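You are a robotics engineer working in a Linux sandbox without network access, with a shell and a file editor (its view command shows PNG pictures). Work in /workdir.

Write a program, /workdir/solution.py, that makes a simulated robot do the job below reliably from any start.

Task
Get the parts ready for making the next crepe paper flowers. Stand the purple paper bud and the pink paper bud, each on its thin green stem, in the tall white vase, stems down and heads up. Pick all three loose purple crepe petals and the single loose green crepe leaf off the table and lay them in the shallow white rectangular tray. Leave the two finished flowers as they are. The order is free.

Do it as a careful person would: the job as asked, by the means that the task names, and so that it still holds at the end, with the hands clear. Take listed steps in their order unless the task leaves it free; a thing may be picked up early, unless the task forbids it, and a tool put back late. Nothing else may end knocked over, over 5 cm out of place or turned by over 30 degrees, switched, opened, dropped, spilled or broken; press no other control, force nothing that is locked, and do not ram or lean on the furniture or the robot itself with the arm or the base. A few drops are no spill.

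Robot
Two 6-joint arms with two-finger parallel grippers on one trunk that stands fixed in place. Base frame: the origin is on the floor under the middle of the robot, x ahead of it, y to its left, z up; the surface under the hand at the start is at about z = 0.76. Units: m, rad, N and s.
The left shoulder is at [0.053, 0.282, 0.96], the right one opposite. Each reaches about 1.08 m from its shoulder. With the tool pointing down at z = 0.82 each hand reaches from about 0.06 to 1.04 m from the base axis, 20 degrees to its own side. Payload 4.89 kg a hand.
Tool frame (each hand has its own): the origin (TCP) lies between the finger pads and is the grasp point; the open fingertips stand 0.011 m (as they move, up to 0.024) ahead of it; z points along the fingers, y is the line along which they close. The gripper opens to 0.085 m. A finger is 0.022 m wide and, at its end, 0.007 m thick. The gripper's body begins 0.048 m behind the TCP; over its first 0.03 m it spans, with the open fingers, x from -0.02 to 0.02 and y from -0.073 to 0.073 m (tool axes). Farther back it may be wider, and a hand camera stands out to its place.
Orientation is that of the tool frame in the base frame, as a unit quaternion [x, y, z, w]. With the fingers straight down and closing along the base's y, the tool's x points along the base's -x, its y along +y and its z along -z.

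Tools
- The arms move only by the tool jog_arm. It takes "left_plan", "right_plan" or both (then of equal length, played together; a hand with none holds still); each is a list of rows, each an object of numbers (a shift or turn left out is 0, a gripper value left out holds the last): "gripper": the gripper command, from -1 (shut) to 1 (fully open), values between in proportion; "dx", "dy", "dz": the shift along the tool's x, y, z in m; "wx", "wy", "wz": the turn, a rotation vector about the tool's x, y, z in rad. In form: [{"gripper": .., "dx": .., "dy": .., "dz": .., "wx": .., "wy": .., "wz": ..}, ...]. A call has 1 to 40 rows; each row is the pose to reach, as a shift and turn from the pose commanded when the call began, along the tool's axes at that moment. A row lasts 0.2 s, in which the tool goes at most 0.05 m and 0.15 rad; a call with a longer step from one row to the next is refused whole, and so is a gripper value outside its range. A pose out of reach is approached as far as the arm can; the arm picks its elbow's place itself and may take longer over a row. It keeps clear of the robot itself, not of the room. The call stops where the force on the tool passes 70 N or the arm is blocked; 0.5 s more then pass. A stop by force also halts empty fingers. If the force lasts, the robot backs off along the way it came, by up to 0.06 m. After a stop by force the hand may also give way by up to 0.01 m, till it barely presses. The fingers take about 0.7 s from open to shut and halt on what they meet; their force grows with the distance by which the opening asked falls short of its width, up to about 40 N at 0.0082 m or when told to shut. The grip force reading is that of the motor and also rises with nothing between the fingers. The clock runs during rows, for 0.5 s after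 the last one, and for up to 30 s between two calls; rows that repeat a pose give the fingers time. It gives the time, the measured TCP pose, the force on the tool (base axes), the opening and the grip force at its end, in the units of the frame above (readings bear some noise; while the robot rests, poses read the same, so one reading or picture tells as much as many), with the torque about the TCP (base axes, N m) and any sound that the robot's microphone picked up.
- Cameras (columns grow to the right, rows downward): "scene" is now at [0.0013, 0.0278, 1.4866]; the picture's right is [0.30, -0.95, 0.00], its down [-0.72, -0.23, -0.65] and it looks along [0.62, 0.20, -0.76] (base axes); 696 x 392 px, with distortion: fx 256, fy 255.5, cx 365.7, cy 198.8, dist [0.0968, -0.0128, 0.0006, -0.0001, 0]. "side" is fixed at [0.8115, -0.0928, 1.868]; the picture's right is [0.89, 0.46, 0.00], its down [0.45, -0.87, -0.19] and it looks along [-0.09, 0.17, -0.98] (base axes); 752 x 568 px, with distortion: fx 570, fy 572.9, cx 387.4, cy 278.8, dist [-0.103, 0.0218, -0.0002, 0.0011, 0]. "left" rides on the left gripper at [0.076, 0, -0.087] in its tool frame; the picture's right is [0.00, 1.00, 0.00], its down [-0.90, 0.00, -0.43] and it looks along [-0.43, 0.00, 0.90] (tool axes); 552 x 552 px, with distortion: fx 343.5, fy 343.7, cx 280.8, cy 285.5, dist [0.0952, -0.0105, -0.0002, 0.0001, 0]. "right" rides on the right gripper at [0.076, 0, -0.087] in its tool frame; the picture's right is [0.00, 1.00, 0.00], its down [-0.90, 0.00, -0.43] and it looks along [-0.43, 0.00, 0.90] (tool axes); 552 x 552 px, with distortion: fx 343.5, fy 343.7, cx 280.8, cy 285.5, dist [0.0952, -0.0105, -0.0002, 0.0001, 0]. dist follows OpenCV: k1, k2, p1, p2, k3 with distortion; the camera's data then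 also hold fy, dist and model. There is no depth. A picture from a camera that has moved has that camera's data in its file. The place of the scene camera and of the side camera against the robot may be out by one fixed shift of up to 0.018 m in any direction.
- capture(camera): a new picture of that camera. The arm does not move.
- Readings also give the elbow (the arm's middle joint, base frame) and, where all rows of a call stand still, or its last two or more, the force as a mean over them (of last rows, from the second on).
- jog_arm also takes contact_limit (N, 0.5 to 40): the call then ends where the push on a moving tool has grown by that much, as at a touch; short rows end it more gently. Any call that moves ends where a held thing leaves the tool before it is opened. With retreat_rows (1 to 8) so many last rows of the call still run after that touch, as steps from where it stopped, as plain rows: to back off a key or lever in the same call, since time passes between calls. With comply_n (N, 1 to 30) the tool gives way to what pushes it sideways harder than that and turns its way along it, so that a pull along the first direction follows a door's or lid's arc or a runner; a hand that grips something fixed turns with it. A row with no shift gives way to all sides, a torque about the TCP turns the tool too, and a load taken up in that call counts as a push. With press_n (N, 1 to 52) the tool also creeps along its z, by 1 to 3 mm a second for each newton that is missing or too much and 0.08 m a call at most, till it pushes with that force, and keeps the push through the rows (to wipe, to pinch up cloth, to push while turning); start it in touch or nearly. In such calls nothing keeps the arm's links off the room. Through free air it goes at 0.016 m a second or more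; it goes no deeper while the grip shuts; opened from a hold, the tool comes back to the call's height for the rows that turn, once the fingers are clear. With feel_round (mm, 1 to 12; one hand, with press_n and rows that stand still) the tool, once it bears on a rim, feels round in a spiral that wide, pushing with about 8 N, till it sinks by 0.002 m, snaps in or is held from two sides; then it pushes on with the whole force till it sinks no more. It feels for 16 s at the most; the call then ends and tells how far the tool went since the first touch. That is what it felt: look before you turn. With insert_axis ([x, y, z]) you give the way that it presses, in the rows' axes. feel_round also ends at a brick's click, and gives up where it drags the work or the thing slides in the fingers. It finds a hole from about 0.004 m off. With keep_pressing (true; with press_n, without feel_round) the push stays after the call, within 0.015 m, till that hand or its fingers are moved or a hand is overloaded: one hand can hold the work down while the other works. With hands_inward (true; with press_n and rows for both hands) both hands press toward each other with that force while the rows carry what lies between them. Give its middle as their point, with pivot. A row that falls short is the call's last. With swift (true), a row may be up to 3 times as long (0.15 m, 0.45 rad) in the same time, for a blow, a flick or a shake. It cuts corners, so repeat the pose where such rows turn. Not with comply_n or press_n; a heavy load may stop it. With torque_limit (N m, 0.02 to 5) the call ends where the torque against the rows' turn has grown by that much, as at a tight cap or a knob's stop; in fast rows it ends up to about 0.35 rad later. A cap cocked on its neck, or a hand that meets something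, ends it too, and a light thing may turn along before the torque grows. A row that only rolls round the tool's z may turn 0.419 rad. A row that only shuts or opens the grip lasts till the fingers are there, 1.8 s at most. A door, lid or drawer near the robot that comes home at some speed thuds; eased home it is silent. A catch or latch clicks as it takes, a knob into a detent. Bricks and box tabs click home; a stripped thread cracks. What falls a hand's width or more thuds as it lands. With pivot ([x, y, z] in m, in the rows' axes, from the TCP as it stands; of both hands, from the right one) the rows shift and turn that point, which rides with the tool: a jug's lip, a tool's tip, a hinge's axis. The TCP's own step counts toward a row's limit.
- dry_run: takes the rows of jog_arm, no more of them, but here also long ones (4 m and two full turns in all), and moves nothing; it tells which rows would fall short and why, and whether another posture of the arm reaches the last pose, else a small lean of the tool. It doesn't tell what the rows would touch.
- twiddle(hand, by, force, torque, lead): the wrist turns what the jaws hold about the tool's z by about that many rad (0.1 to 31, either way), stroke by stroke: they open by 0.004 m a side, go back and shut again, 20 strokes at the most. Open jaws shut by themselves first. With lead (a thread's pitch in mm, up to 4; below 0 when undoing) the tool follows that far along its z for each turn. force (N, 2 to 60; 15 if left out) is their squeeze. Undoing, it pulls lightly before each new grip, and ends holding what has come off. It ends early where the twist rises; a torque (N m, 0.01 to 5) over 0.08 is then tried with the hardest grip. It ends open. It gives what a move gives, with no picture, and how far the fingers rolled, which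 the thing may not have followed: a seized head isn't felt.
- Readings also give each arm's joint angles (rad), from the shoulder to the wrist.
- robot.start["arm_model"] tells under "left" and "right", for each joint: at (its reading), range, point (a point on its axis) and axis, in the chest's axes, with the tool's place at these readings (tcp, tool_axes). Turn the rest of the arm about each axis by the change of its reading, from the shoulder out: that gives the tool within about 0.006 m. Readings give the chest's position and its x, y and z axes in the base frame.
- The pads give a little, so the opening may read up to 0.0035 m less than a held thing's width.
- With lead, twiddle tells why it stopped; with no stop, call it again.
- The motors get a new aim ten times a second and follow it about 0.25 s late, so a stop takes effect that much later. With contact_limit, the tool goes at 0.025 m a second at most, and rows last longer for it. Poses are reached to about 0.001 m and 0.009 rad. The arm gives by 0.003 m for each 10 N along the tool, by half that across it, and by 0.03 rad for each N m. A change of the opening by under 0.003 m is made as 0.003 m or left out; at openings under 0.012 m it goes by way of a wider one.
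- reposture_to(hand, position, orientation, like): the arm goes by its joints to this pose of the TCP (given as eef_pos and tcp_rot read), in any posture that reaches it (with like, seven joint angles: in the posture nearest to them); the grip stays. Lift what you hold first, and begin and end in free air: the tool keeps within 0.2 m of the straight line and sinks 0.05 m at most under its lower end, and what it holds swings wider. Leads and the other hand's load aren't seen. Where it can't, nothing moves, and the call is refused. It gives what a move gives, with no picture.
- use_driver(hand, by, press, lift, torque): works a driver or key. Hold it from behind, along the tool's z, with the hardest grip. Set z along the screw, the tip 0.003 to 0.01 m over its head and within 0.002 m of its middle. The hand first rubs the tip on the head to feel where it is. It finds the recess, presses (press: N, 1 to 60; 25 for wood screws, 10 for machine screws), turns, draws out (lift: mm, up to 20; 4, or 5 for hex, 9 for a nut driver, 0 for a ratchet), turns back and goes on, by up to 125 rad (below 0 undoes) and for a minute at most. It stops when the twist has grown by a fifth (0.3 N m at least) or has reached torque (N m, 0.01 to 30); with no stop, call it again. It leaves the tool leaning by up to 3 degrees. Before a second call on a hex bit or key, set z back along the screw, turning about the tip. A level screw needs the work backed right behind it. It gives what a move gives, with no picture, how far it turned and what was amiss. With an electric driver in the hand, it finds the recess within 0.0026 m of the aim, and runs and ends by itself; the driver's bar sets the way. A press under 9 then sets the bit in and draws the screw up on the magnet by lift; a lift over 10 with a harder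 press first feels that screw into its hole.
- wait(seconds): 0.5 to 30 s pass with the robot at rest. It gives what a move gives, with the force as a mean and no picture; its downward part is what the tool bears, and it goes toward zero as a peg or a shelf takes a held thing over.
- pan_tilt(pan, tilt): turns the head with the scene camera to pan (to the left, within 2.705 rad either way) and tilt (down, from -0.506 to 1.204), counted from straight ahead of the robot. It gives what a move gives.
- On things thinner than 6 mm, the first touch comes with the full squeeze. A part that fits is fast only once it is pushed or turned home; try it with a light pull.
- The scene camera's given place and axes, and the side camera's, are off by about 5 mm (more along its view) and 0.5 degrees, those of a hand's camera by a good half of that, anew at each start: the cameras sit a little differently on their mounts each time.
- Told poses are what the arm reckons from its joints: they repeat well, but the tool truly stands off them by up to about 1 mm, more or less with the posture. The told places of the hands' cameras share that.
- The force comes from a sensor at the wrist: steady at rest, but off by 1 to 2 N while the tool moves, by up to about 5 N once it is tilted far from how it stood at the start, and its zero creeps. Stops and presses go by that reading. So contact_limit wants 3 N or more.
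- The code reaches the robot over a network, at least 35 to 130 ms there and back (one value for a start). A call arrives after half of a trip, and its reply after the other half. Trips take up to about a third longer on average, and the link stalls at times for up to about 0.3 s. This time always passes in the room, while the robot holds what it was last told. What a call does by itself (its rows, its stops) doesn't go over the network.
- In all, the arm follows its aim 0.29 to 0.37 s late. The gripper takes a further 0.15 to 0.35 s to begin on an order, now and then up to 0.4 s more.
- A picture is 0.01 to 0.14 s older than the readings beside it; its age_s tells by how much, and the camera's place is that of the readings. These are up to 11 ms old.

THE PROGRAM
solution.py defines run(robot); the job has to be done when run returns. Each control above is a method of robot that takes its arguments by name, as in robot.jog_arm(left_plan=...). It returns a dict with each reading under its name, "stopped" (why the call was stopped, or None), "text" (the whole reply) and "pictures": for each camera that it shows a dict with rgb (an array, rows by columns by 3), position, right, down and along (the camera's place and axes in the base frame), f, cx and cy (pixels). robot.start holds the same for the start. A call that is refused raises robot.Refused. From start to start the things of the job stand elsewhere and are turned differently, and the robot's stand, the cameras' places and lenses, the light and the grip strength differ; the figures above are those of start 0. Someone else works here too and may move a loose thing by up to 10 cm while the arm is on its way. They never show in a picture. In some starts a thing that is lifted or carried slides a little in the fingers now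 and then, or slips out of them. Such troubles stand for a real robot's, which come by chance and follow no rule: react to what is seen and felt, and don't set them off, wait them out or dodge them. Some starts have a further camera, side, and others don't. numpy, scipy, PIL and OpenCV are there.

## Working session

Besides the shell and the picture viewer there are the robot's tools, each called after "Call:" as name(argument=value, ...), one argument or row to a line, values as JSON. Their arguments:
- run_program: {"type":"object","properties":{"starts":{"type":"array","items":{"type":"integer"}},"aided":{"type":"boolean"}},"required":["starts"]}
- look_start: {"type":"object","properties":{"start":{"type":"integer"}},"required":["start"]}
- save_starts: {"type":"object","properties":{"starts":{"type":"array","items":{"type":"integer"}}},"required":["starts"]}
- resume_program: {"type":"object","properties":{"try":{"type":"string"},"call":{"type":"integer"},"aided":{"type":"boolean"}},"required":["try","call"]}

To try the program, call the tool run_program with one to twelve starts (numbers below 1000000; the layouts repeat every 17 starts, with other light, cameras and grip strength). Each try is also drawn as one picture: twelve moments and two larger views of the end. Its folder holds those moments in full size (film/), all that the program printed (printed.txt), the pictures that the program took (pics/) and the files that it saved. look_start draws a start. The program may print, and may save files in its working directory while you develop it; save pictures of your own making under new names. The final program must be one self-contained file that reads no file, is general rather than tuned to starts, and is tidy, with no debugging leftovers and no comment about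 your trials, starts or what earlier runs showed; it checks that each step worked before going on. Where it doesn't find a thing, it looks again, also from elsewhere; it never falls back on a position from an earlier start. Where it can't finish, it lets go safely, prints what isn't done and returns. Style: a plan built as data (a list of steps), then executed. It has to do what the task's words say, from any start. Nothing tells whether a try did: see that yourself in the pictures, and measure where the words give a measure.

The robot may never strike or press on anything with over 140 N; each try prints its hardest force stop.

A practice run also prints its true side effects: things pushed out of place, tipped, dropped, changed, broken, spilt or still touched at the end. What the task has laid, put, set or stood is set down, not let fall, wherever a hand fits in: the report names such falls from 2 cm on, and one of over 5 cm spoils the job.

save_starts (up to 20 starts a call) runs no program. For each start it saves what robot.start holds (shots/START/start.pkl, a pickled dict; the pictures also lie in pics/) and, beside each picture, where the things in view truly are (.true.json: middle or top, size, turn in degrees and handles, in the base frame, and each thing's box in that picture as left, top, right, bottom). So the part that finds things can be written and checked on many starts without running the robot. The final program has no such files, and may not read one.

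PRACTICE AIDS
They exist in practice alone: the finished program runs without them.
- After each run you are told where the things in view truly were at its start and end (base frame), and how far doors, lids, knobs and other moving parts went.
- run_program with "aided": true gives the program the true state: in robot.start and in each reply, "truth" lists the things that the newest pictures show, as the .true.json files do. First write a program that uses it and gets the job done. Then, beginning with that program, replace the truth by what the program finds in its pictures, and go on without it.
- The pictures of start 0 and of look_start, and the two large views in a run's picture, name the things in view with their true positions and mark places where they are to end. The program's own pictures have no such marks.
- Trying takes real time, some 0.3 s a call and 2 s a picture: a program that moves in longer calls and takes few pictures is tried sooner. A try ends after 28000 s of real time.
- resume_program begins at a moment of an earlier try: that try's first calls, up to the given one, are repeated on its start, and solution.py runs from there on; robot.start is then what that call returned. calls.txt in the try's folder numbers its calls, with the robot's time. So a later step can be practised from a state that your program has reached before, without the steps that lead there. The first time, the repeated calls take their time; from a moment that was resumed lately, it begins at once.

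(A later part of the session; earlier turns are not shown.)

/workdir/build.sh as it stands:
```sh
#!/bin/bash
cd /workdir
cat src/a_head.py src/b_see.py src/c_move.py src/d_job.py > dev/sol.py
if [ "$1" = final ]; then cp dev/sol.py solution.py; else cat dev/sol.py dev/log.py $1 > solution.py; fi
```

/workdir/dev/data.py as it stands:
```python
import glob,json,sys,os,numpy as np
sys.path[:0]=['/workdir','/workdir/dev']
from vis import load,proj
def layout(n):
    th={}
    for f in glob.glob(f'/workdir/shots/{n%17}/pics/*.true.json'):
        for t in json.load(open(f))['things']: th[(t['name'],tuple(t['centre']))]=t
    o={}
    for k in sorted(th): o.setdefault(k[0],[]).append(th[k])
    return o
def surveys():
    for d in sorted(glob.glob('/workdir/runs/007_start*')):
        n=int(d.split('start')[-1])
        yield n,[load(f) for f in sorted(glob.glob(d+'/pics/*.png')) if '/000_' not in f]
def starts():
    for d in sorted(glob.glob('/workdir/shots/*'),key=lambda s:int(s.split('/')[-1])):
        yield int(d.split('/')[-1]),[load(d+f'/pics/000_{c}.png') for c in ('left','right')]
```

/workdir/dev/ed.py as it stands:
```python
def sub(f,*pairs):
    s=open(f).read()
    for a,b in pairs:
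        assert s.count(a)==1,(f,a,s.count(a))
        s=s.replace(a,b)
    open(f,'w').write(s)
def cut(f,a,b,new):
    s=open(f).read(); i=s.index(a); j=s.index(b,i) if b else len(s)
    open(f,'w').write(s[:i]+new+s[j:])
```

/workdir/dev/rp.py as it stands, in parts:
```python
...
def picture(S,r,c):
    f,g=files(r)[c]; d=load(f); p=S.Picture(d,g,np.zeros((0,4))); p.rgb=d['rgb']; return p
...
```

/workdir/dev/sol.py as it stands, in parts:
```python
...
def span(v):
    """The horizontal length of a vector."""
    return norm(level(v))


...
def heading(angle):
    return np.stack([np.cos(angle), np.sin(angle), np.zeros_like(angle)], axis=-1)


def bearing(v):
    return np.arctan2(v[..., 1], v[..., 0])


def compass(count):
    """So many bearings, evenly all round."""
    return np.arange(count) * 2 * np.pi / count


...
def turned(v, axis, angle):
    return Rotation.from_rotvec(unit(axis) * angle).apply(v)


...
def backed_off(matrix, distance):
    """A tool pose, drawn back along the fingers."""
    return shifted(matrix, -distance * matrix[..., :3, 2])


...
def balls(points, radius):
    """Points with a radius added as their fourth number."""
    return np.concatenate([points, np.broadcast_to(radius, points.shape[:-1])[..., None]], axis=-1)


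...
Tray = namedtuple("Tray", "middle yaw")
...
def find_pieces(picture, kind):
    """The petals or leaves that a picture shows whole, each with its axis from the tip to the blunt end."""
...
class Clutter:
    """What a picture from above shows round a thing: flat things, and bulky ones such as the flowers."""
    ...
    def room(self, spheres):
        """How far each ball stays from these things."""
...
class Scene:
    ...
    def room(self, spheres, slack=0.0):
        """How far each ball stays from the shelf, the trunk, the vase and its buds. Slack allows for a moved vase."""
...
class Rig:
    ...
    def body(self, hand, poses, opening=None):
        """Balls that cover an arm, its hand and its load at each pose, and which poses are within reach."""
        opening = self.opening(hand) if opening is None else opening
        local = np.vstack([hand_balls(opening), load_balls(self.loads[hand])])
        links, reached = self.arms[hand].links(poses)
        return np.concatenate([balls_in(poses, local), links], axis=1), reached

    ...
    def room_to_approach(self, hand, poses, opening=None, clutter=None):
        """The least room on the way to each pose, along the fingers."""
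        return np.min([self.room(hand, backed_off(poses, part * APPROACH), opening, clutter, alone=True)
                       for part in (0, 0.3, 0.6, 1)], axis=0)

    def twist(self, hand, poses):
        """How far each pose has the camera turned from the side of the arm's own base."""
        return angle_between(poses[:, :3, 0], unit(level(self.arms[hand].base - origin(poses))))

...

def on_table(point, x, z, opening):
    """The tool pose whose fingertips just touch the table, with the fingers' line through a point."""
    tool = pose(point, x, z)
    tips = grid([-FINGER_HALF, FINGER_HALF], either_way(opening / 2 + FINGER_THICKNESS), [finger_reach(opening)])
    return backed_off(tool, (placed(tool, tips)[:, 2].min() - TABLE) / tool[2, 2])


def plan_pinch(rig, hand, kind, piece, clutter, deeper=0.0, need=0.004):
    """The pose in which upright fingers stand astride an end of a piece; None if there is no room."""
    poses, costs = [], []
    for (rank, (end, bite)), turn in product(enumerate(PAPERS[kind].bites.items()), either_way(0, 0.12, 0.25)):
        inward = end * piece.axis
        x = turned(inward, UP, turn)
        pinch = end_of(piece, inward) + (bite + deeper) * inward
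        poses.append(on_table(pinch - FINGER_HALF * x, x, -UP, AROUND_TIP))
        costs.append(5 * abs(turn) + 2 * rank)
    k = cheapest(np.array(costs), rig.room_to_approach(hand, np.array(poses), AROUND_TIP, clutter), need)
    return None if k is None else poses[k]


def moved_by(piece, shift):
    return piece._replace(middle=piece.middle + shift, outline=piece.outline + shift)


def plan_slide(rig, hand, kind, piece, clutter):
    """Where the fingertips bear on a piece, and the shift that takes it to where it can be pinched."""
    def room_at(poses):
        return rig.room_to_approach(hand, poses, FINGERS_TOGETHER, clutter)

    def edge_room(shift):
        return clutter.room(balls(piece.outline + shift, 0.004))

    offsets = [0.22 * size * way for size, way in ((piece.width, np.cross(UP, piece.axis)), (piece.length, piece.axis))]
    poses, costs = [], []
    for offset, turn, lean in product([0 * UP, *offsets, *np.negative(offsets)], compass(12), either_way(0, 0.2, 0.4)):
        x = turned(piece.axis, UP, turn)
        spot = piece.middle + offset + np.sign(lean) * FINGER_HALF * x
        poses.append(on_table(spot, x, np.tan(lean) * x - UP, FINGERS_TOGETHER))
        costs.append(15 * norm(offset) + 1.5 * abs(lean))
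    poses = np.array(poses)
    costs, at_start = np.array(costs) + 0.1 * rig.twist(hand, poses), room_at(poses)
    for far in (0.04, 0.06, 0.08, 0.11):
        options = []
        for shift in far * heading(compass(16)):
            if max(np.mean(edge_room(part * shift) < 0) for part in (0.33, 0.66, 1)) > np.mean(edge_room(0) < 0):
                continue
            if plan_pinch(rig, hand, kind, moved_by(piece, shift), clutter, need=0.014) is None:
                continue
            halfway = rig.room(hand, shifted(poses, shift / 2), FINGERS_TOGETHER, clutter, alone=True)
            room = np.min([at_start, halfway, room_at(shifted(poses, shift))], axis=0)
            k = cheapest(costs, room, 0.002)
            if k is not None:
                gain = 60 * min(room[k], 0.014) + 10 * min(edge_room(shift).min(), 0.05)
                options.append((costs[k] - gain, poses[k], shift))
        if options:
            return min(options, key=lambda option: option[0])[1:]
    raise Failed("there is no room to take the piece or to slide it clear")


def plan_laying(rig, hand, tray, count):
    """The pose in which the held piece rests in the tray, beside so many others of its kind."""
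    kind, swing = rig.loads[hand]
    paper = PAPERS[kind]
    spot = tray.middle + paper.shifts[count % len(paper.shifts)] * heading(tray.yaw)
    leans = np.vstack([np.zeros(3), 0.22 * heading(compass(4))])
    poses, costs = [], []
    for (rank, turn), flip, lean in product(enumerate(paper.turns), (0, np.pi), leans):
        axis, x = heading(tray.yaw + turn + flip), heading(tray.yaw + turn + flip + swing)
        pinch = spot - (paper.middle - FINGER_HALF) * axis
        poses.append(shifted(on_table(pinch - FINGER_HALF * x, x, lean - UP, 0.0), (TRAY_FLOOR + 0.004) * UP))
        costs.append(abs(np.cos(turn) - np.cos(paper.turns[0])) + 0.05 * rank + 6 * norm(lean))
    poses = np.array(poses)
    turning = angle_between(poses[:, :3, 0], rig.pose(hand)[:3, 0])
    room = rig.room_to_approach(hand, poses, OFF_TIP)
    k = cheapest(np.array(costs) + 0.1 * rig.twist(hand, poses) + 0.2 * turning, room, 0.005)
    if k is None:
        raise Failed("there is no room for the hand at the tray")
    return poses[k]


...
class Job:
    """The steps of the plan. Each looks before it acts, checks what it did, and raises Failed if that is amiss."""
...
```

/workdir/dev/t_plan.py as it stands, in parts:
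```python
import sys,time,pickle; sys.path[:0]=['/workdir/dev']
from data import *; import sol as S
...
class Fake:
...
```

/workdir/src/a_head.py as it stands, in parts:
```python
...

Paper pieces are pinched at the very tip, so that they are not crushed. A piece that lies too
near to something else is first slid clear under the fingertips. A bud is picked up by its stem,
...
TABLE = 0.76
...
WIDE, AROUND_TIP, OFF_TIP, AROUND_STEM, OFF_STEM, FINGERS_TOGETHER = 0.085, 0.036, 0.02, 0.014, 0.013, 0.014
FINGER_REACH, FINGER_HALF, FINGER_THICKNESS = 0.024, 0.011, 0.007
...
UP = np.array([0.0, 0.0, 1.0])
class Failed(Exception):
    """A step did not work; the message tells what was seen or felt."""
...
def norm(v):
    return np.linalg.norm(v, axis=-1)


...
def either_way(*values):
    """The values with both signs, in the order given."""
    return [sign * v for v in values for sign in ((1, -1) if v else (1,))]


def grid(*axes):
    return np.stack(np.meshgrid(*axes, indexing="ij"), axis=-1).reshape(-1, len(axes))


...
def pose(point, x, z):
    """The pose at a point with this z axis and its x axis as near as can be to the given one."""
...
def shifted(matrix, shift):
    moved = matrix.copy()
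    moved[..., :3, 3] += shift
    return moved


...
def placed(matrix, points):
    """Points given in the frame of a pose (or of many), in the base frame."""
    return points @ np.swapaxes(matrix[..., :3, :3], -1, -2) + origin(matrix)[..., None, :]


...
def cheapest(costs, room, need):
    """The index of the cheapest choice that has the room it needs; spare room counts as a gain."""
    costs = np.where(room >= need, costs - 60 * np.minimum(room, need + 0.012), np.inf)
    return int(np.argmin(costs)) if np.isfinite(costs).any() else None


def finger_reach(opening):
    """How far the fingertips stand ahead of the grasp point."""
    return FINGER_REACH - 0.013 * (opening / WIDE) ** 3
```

View /tmp/m.png

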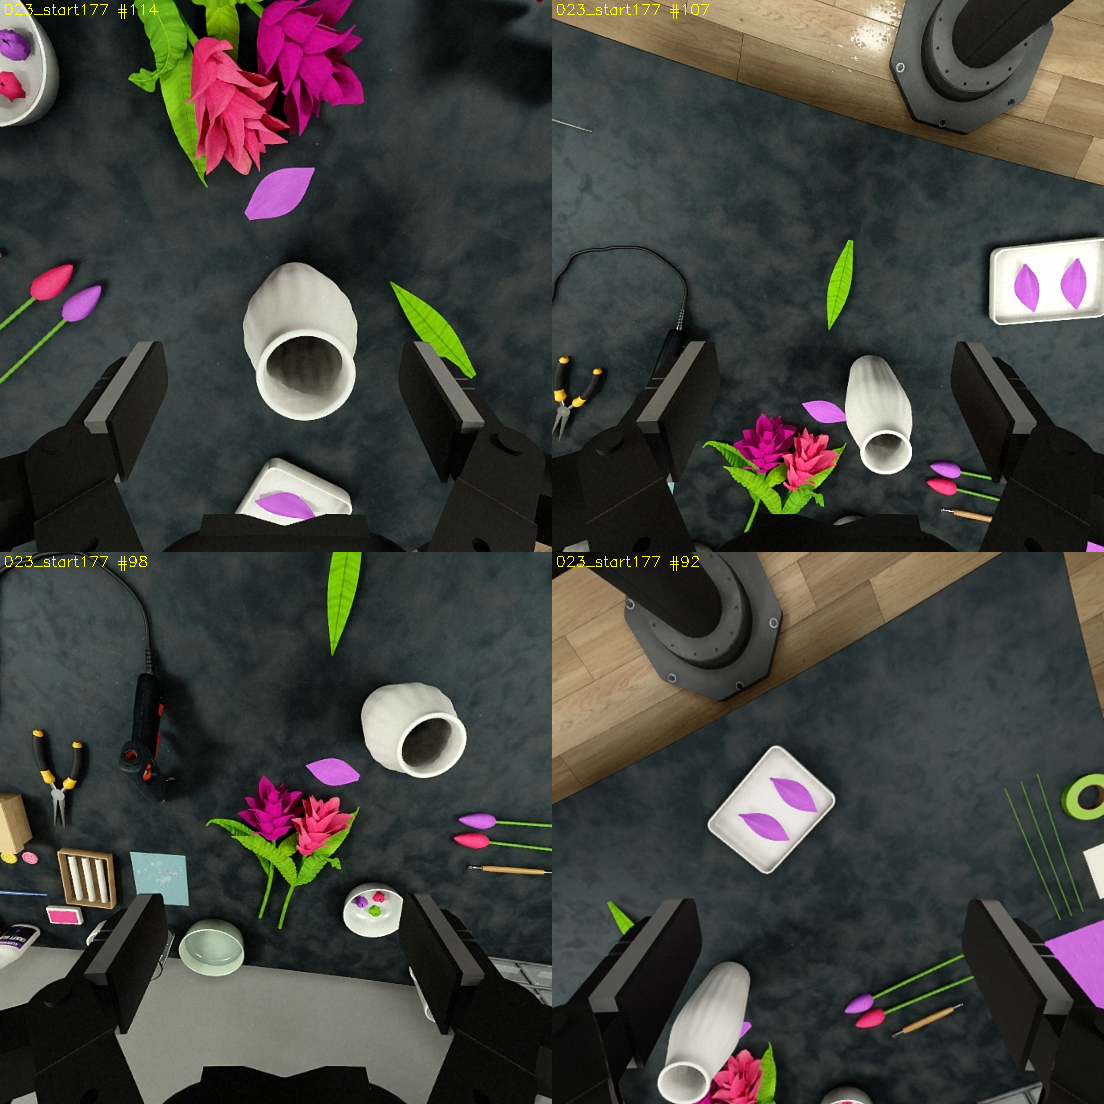

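```bash
cd /workdir; ./build.sh; cat > dev/t_tight.py <<'E'
import sys,time; sys.path[:0]=['/workdir/dev','/workdir']
import sol as S, rp, numpy as np, pickle
from t_plan import Fake
from itertools import product
np.set_printoptions(precision=3,suppress=True,linewidth=200)
f=Fake(7); job=S.Job(f); rig,sc=job.rig,job.scene; rig.reading=f.r
sc.vase=np.array([.791,-.155,.76]); sc.tray=S.Tray(np.array([.557,.063,.76]),1.93)
for c,hand in((114,'right'),(101,'left')):
    p=rp.picture(S,'023_start177',c)
    piece=min(S.find_pieces(p,'petal'),key=lambda q:S.span(q.middle-[.887,-.214,0]))
    cl=S.Clutter(p,sc.tray,piece.outline)
    print(hand,piece.middle,piece.axis)
    res=[]
    for u,v,turn,la,ld in product((-.3,0,.3),(-.3,0,.3),S.compass(12),(0,.2,.4,.6),(0,np.pi/2,np.pi,-np.pi/2)):
        if la==0 and ld: continue
        x=S.turned(piece.axis,S.UP,turn); l=S.turned(x,S.UP,ld)
        spot=piece.middle+u*piece.length*piece.axis+v*piece.width*np.cross(S.UP,piece.axis)
        T=S.on_table(spot,x,np.tan(la)*l-S.UP,S.FINGERS_TOGETHER)
        sp,re=rig.body(hand,np.array([S.backed_off(T,q*S.APPROACH) for q in (0,.3,.6,1)]),S.FINGERS_TOGETHER)
        a=sc.room(sp);b=cl.room(sp)
        res.append((min(a.min(),b.min()) if re.all() else -1,a.min(),np.unravel_index(a.argmin(),a.shape),b.min(),np.unravel_index(b.argmin(),b.shape),u,v,np.degrees(S.bearing(x)),la,ld))
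    res.sort(key=lambda r:-r[0])
    for sel in (lambda r:True,lambda r:r[8]<.5 and abs(r[9])!=np.pi/2, lambda r:r[8]==0):
      for r in [r for r in res if sel(r)][:6]: print(*[round(float(q),3) if np.isscalar(q) else tuple(map(int,q)) for q in r])
      print()
    print('edge',cl.room(S.balls(piece.outline,.004)).min())
    for far in (.04,.06,.08,.11,.14):
        print(far,[(int(np.degrees(a)),round(max(np.mean(cl.room(S.balls(piece.outline+q*far*S.heading(a),.004))<0) for q in (.33,.66,1)),2),S.plan_pinch(rig,hand,'petal',S.moved_by(piece,far*S.heading(a)),cl,need=.014) is not None) for a in S.compass(16)[8:14]])
E
python dev/t_tight.py
```

```text
right [ 0.885 -0.213  0.76 ] [0.111 0.994 0.   ]
0.026 0.046 (0, 21) 0.026 (0, 23) -0.3 0.3 -36.363 0.6 1.571
0.019 0.049 (0, 21) 0.019 (0, 23) -0.3 0.0 -36.363 0.6 1.571
0.017 0.029 (0, 21) 0.017 (0, 23) -0.3 0.3 -36.363 0.4 1.571
0.015 0.021 (0, 23) 0.015 (0, 21) 0.0 0.3 173.637 0.4 -1.571
0.014 0.043 (0, 8) 0.014 (0, 18) -0.3 0.3 173.637 0.4 -1.571
0.014 0.023 (0, 23) 0.014 (0, 18) -0.3 0.3 173.637 0.2 -1.571

0.006 0.006 (0, 21) 0.01 (0, 19) 0.0 0.0 -6.363 0.0 0.0
0.005 0.005 (0, 8) 0.006 (0, 18) -0.3 0.3 -156.363 0.0 0.0
0.005 0.005 (0, 18) 0.006 (0, 8) -0.3 0.3 23.637 0.0 0.0
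0.004 0.006 (1, 8) 0.004 (0, 18) -0.3 0.0 -156.363 0.2 3.142
0.004 0.006 (1, 18) 0.004 (0, 8) -0.3 0.0 23.637 0.2 0.0
0.003 0.005 (0, 21) 0.003 (0, 18) -0.3 0.3 -36.363 0.0 0.0

0.006 0.006 (0, 21) 0.01 (0, 19) 0.0 0.0 -6.363 0.0 0.0
0.005 0.005 (0, 8) 0.006 (0, 18) -0.3 0.3 -156.363 0.0 0.0
0.005 0.005 (0, 18) 0.006 (0, 8) -0.3 0.3 23.637 0.0 0.0
0.003 0.005 (0, 21) 0.003 (0, 18) -0.3 0.3 -36.363 0.0 0.0
0.001 0.001 (0, 23) 0.009 (0, 7) -0.3 0.0 173.637 0.0 0.0
0.001 0.001 (0, 21) 0.001 (0, 17) 0.0 0.0 -36.363 0.0 0.0

edge 0.004838026868353225
0.04 [(180, np.float64(0.0), False), (202, np.float64(0.0), False), (225, np.float64(0.0), False), (247, np.float64(0.0), False), (270, np.float64(0.0), False), (292, np.float64(0.2), False)]
0.06 [(180, np.float64(0.0), False), (202, np.float64(0.0), False), (225, np.float64(0.0), False), (247, np.float64(0.0), False), (270, np.float64(0.0), False), (292, np.float64(0.39), False)]
0.08 [(180, np.float64(0.2), False), (202, np.float64(0.0), False), (225, np.float64(0.0), True), (247, np.float64(0.0), True), (270, np.float64(0.0), False), (292, np.float64(0.62), False)]
0.11 [(180, np.float64(0.35), False), (202, np.float64(0.0), False), (225, np.float64(0.0), True), (247, np.float64(0.0), True), (270, np.float64(0.13), True), (292, np.float64(0.72), False)]
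0.14 [(180, np.float64(0.4), False), (202, np.float64(0.0), True), (225, np.float64(0.0), True), (247, np.float64(0.0), True), (270, np.float64(0.16), True), (292, np.float64(0.76), True)]
left [ 0.891 -0.213  0.76 ] [0.101 0.995 0.   ]
-0.029 -0.029 (0, 21) 0.006 (0, 21) 0.3 0.0 24.21 0.6 -1.571
-0.031 -0.031 (1, 18) -0.015 (0, 18) 0.3 0.0 114.21 0.6 3.142
-0.031 -0.031 (1, 8) -0.015 (0, 8) 0.3 0.0 -65.79 0.6 0.0
-0.039 -0.039 (0, 21) -0.005 (0, 19) 0.3 0.3 24.21 0.6 -1.571
-0.042 -0.042 (1, 18) -0.018 (0, 17) 0.3 0.3 114.21 0.6 3.142
-0.042 -0.042 (1, 8) -0.018 (0, 7) 0.3 0.3 -65.79 0.6 0.0

-1.0 0.015 (0, 28) -0.018 (0, 7) -0.3 -0.3 84.21 0.0 0.0
-1.0 0.027 (0, 29) -0.018 (0, 7) -0.3 -0.3 84.21 0.2 0.0
-1.0 0.003 (0, 28) -0.018 (0, 7) -0.3 -0.3 84.21 0.2 3.142
-1.0 0.01 (0, 34) -0.018 (0, 7) -0.3 -0.3 84.21 0.4 0.0
-1.0 -0.003 (0, 28) -0.018 (0, 7) -0.3 -0.3 84.21 0.4 3.142
-1.0 0.006 (0, 23) -0.018 (0, 7) -0.3 -0.3 114.21 0.0 0.0

-1.0 0.015 (0, 28) -0.018 (0, 7) -0.3 -0.3 84.21 0.0 0.0
-1.0 0.006 (0, 23) -0.018 (0, 7) -0.3 -0.3 114.21 0.0 0.0
-1.0 -0.012 (0, 23) -0.018 (0, 7) -0.3 -0.3 144.21 0.0 0.0
-1.0 0.01 (0, 23) -0.013 (1, 16) -0.3 -0.3 174.21 0.0 0.0
-1.0 0.015 (0, 28) -0.018 (0, 17) -0.3 -0.3 -155.79 0.0 0.0
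-1.0 0.015 (0, 28) -0.018 (0, 17) -0.3 -0.3 -125.79 0.0 0.0

edge 0.014952703728025957
0.04 [(180, np.float64(0.17), False), (202, np.float64(0.0), False), (225, np.float64(0.0), False), (247, np.float64(0.0), False), (270, np.float64(0.0), False), (292, np.float64(0.0), False)]
0.06 [(180, np.float64(0.4), False), (202, np.float64(0.16), False), (225, np.float64(0.0), False), (247, np.float64(0.0), False), (270, np.float64(0.0), False), (292, np.float64(0.24), False)]
0.08 [(180, np.float64(0.45), False), (202, np.float64(0.22), False), (225, np.float64(0.0), False), (247, np.float64(0.0), False), (270, np.float64(0.0), False), (292, np.float64(0.48), False)]
0.11 [(180, np.float64(0.5), False), (202, np.float64(0.21), False), (225, np.float64(0.0), False), (247, np.float64(0.0), False), (270, np.float64(0.11), False), (292, np.float64(0.78), False)]
0.14 [(180, np.float64(0.38), False), (202, np.float64(0.23), False), (225, np.float64(0.0), False), (247, np.float64(0.0), False), (270, np.float64(0.12), False), (292, np.float64(0.74), False)]
```

```bash
cd /workdir; cat > /tmp/e.py <<'E'
import sys; sys.path[:0]=['/workdir/dev']
from ed import *
cut('src/d_job.py','def on_table(','def plan_pinch(','''def fingertips(tool, opening):
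    """The outer corners of the fingertips."""
    corners = grid(either_way(FINGER_HALF), either_way(opening / 2 + FINGER_THICKNESS), [finger_reach(opening)])
    return placed(tool, corners)


def on_table(point, x, z, opening):
    """The tool pose whose fingertips just touch the table, with the fingers' line through a point."""
    tool = pose(point, x, z)
    return backed_off(tool, (fingertips(tool, opening)[:, 2].min() - TABLE) / tool[2, 2])


def bearing_on(spot, x, z):
    """The tool pose in which the lowest part of the fingertips bears on a spot."""
    tool = pose(spot, x, z)
    tips = fingertips(tool, FINGERS_TOGETHER)
    return shifted(tool, spot - tips[tips[:, 2] < tips[:, 2].min() + 0.001].mean(axis=0))


''')
cut('src/d_job.py','def plan_slide(','def plan_laying(','''def plan_slide(rig, hand, kind, piece, clutter):
    """Where the fingertips bear on a piece, and the shift that takes it to where it can be pinched."""
    def room_at(poses):
        return rig.room_to_approach(hand, poses, FINGERS_TOGETHER, clutter)

    def edge_room(shift):
        return clutter.room(balls(piece.outline + shift, 0.004))

    sizes = np.array([piece.length * piece.axis, piece.width * np.cross(UP, piece.axis)])
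    offsets = grid(either_way(0, 0.22), either_way(0, 0.22)) @ sizes
    leans = [(0, 0)] + [lean for far in either_way(0.2, 0.4, 0.6) for lean in ((far, 0), (0, far))]
    poses, costs = [], []
    for offset, x, (ahead, aside) in product(offsets, heading(bearing(piece.axis) + compass(12)), leans):
        poses.append(bearing_on(piece.middle + offset, x, ahead * x + aside * np.cross(UP, x) - UP))
        costs.append(15 * norm(offset) + 1.2 * abs(ahead) + 1.5 * abs(aside))
    at_start = room_at(np.array(poses))
    poses, costs, at_start = (np.array(values)[at_start > 0.002] for values in (poses, costs, at_start))
    for far in (0.04, 0.06, 0.08, 0.11, 0.14) if len(poses) else ():
        options = []
        for shift in far * heading(compass(16)):
            if max(np.mean(edge_room(part * shift) < 0) for part in (0.33, 0.66, 1)) > np.mean(edge_room(0) < 0):
                continue
            if plan_pinch(rig, hand, kind, moved_by(piece, shift), clutter, need=0.014) is None:
                continue
            on_the_way = [rig.room(hand, shifted(poses, part * shift), FINGERS_TOGETHER, clutter, alone=True)
                          for part in (0.25, 0.5, 0.75)]
            room = np.min([at_start, *on_the_way, room_at(shifted(poses, shift))], axis=0)
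            k = cheapest(costs + 0.1 * rig.twist(hand, poses), room, 0.002)
            if k is not None:
                gain = 60 * min(room[k], 0.014) + 10 * min(edge_room(shift).min(), 0.05)
                options.append((costs[k] - gain, poses[k], shift))
        if options:
            return min(options, key=lambda option: option[0])[1:]
    raise Failed("there is no room to take the piece or to slide it clear")


''')
sub('src/a_head.py',("Paper pieces are pinched at the very tip, so","Paper pieces are pinched at the very end, so"))
E
python /tmp/e.py; ./build.sh; cat > dev/t_tight2.py <<'E'
import sys,time; sys.path[:0]=['/workdir/dev','/workdir']
import sol as S, rp, numpy as np, pickle
from t_plan import Fake
np.set_printoptions(precision=3,suppress=True,linewidth=200)
f=Fake(7); job=S.Job(f); rig,sc=job.rig,job.scene; rig.reading=f.r
sc.tray=S.Tray(np.array([.557,.063,.76]),1.93)
for c,hand in((114,'right'),(89,'right')):
  for v in ([.791,-.155],[.8,-.165],[.8,-.2],[.81,-.14],[.81,-.25],[.83,-.15]):
    sc.vase=np.array([*v,.76])
    p=rp.picture(S,'023_start177',c)
    piece=min(S.find_pieces(p,'petal'),key=lambda q:S.span(q.middle-[.887,-.214,0]))
    cl=S.Clutter(p,sc.tray,piece.outline); t=time.time()
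    try:
        T,sh=S.plan_slide(rig,hand,'petal',piece,cl)
        print(v,T[:3,3],T[:3,0],T[:3,2],sh,[rig.room(hand,S.shifted(T,q*sh)[None],.014,cl,alone=True)[0].round(3) for q in (0,.1,.2,.4,.7,1)],time.time()-t)
    except S.Failed as e: print(v,e,time.time()-t)
E
python dev/t_tight2.py
```

```text
[0.791, -0.155] [ 0.874 -0.226  0.787] [-0.994  0.111  0.   ] [ 0.041  0.369 -0.928] [-0.057 -0.057  0.   ] [np.float64(0.014), np.float64(0.016), np.float64(0.017), np.float64(0.017), np.float64(0.024), np.float64(0.041)] 0.3174266815185547
[0.8, -0.165] [ 0.874 -0.226  0.787] [-0.994  0.111  0.   ] [ 0.041  0.369 -0.928] [-0.057 -0.057  0.   ] [np.float64(0.013), np.float64(0.016), np.float64(0.017), np.float64(0.017), np.float64(0.024), np.float64(0.035)] 0.32025885581970215
[0.8, -0.2] there is no room to take the piece or to slide it clear 0.20076251029968262
[0.81, -0.14] [ 0.874 -0.221  0.786] [-0.994  0.111  0.   ] [ 0.022  0.195 -0.981] [-0.057 -0.057  0.   ] [np.float64(0.017), np.float64(0.016), np.float64(0.016), np.float64(0.018), np.float64(0.023), np.float64(0.032)] 0.33350682258605957
[0.81, -0.25] there is no room to take the piece or to slide it clear 0.3758680820465088
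[0.83, -0.15] [ 0.884 -0.222  0.786] [-0.994  0.111  0.   ] [ 0.022  0.195 -0.981] [-0.057 -0.057  0.   ] [np.float64(0.003), np.float64(0.002), np.float64(0.002), np.float64(0.005), np.float64(0.015), np.float64(0.03)] 0.31061315536499023
[0.791, -0.155] [ 0.874 -0.227  0.787] [-0.994  0.109  0.   ] [ 0.04   0.369 -0.928] [-0.057 -0.057  0.   ] [np.float64(0.014), np.float64(0.016), np.float64(0.017), np.float64(0.017), np.float64(0.025), np.float64(0.04)] 0.33130741119384766
[0.8, -0.165] [ 0.874 -0.227  0.787] [-0.994  0.109  0.   ] [ 0.04   0.369 -0.928] [-0.057 -0.057  0.   ] [np.float64(0.014), np.float64(0.016), np.float64(0.017), np.float64(0.017), np.float64(0.024), np.float64(0.035)] 0.3106498718261719
[0.8, -0.2] there is no room to take the piece or to slide it clear 0.20671844482421875
[0.81, -0.14] [ 0.874 -0.222  0.786] [-0.994  0.109  0.   ] [ 0.021  0.195 -0.981] [-0.057 -0.057  0.   ] [np.float64(0.017), np.float64(0.016), np.float64(0.016), np.float64(0.018), np.float64(0.023), np.float64(0.032)] 0.32840991020202637
[0.81, -0.25] there is no room to take the piece or to slide it clear 0.3601369857788086
[0.83, -0.15] [ 0.884 -0.223  0.786] [-0.994  0.109  0.   ] [ 0.021  0.195 -0.981] [-0.057 -0.057  0.   ] [np.float64(0.003), np.float64(0.002), np.float64(0.002), np.float64(0.005), np.float64(0.016), np.float64(0.03)] 0.3197934627532959
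```

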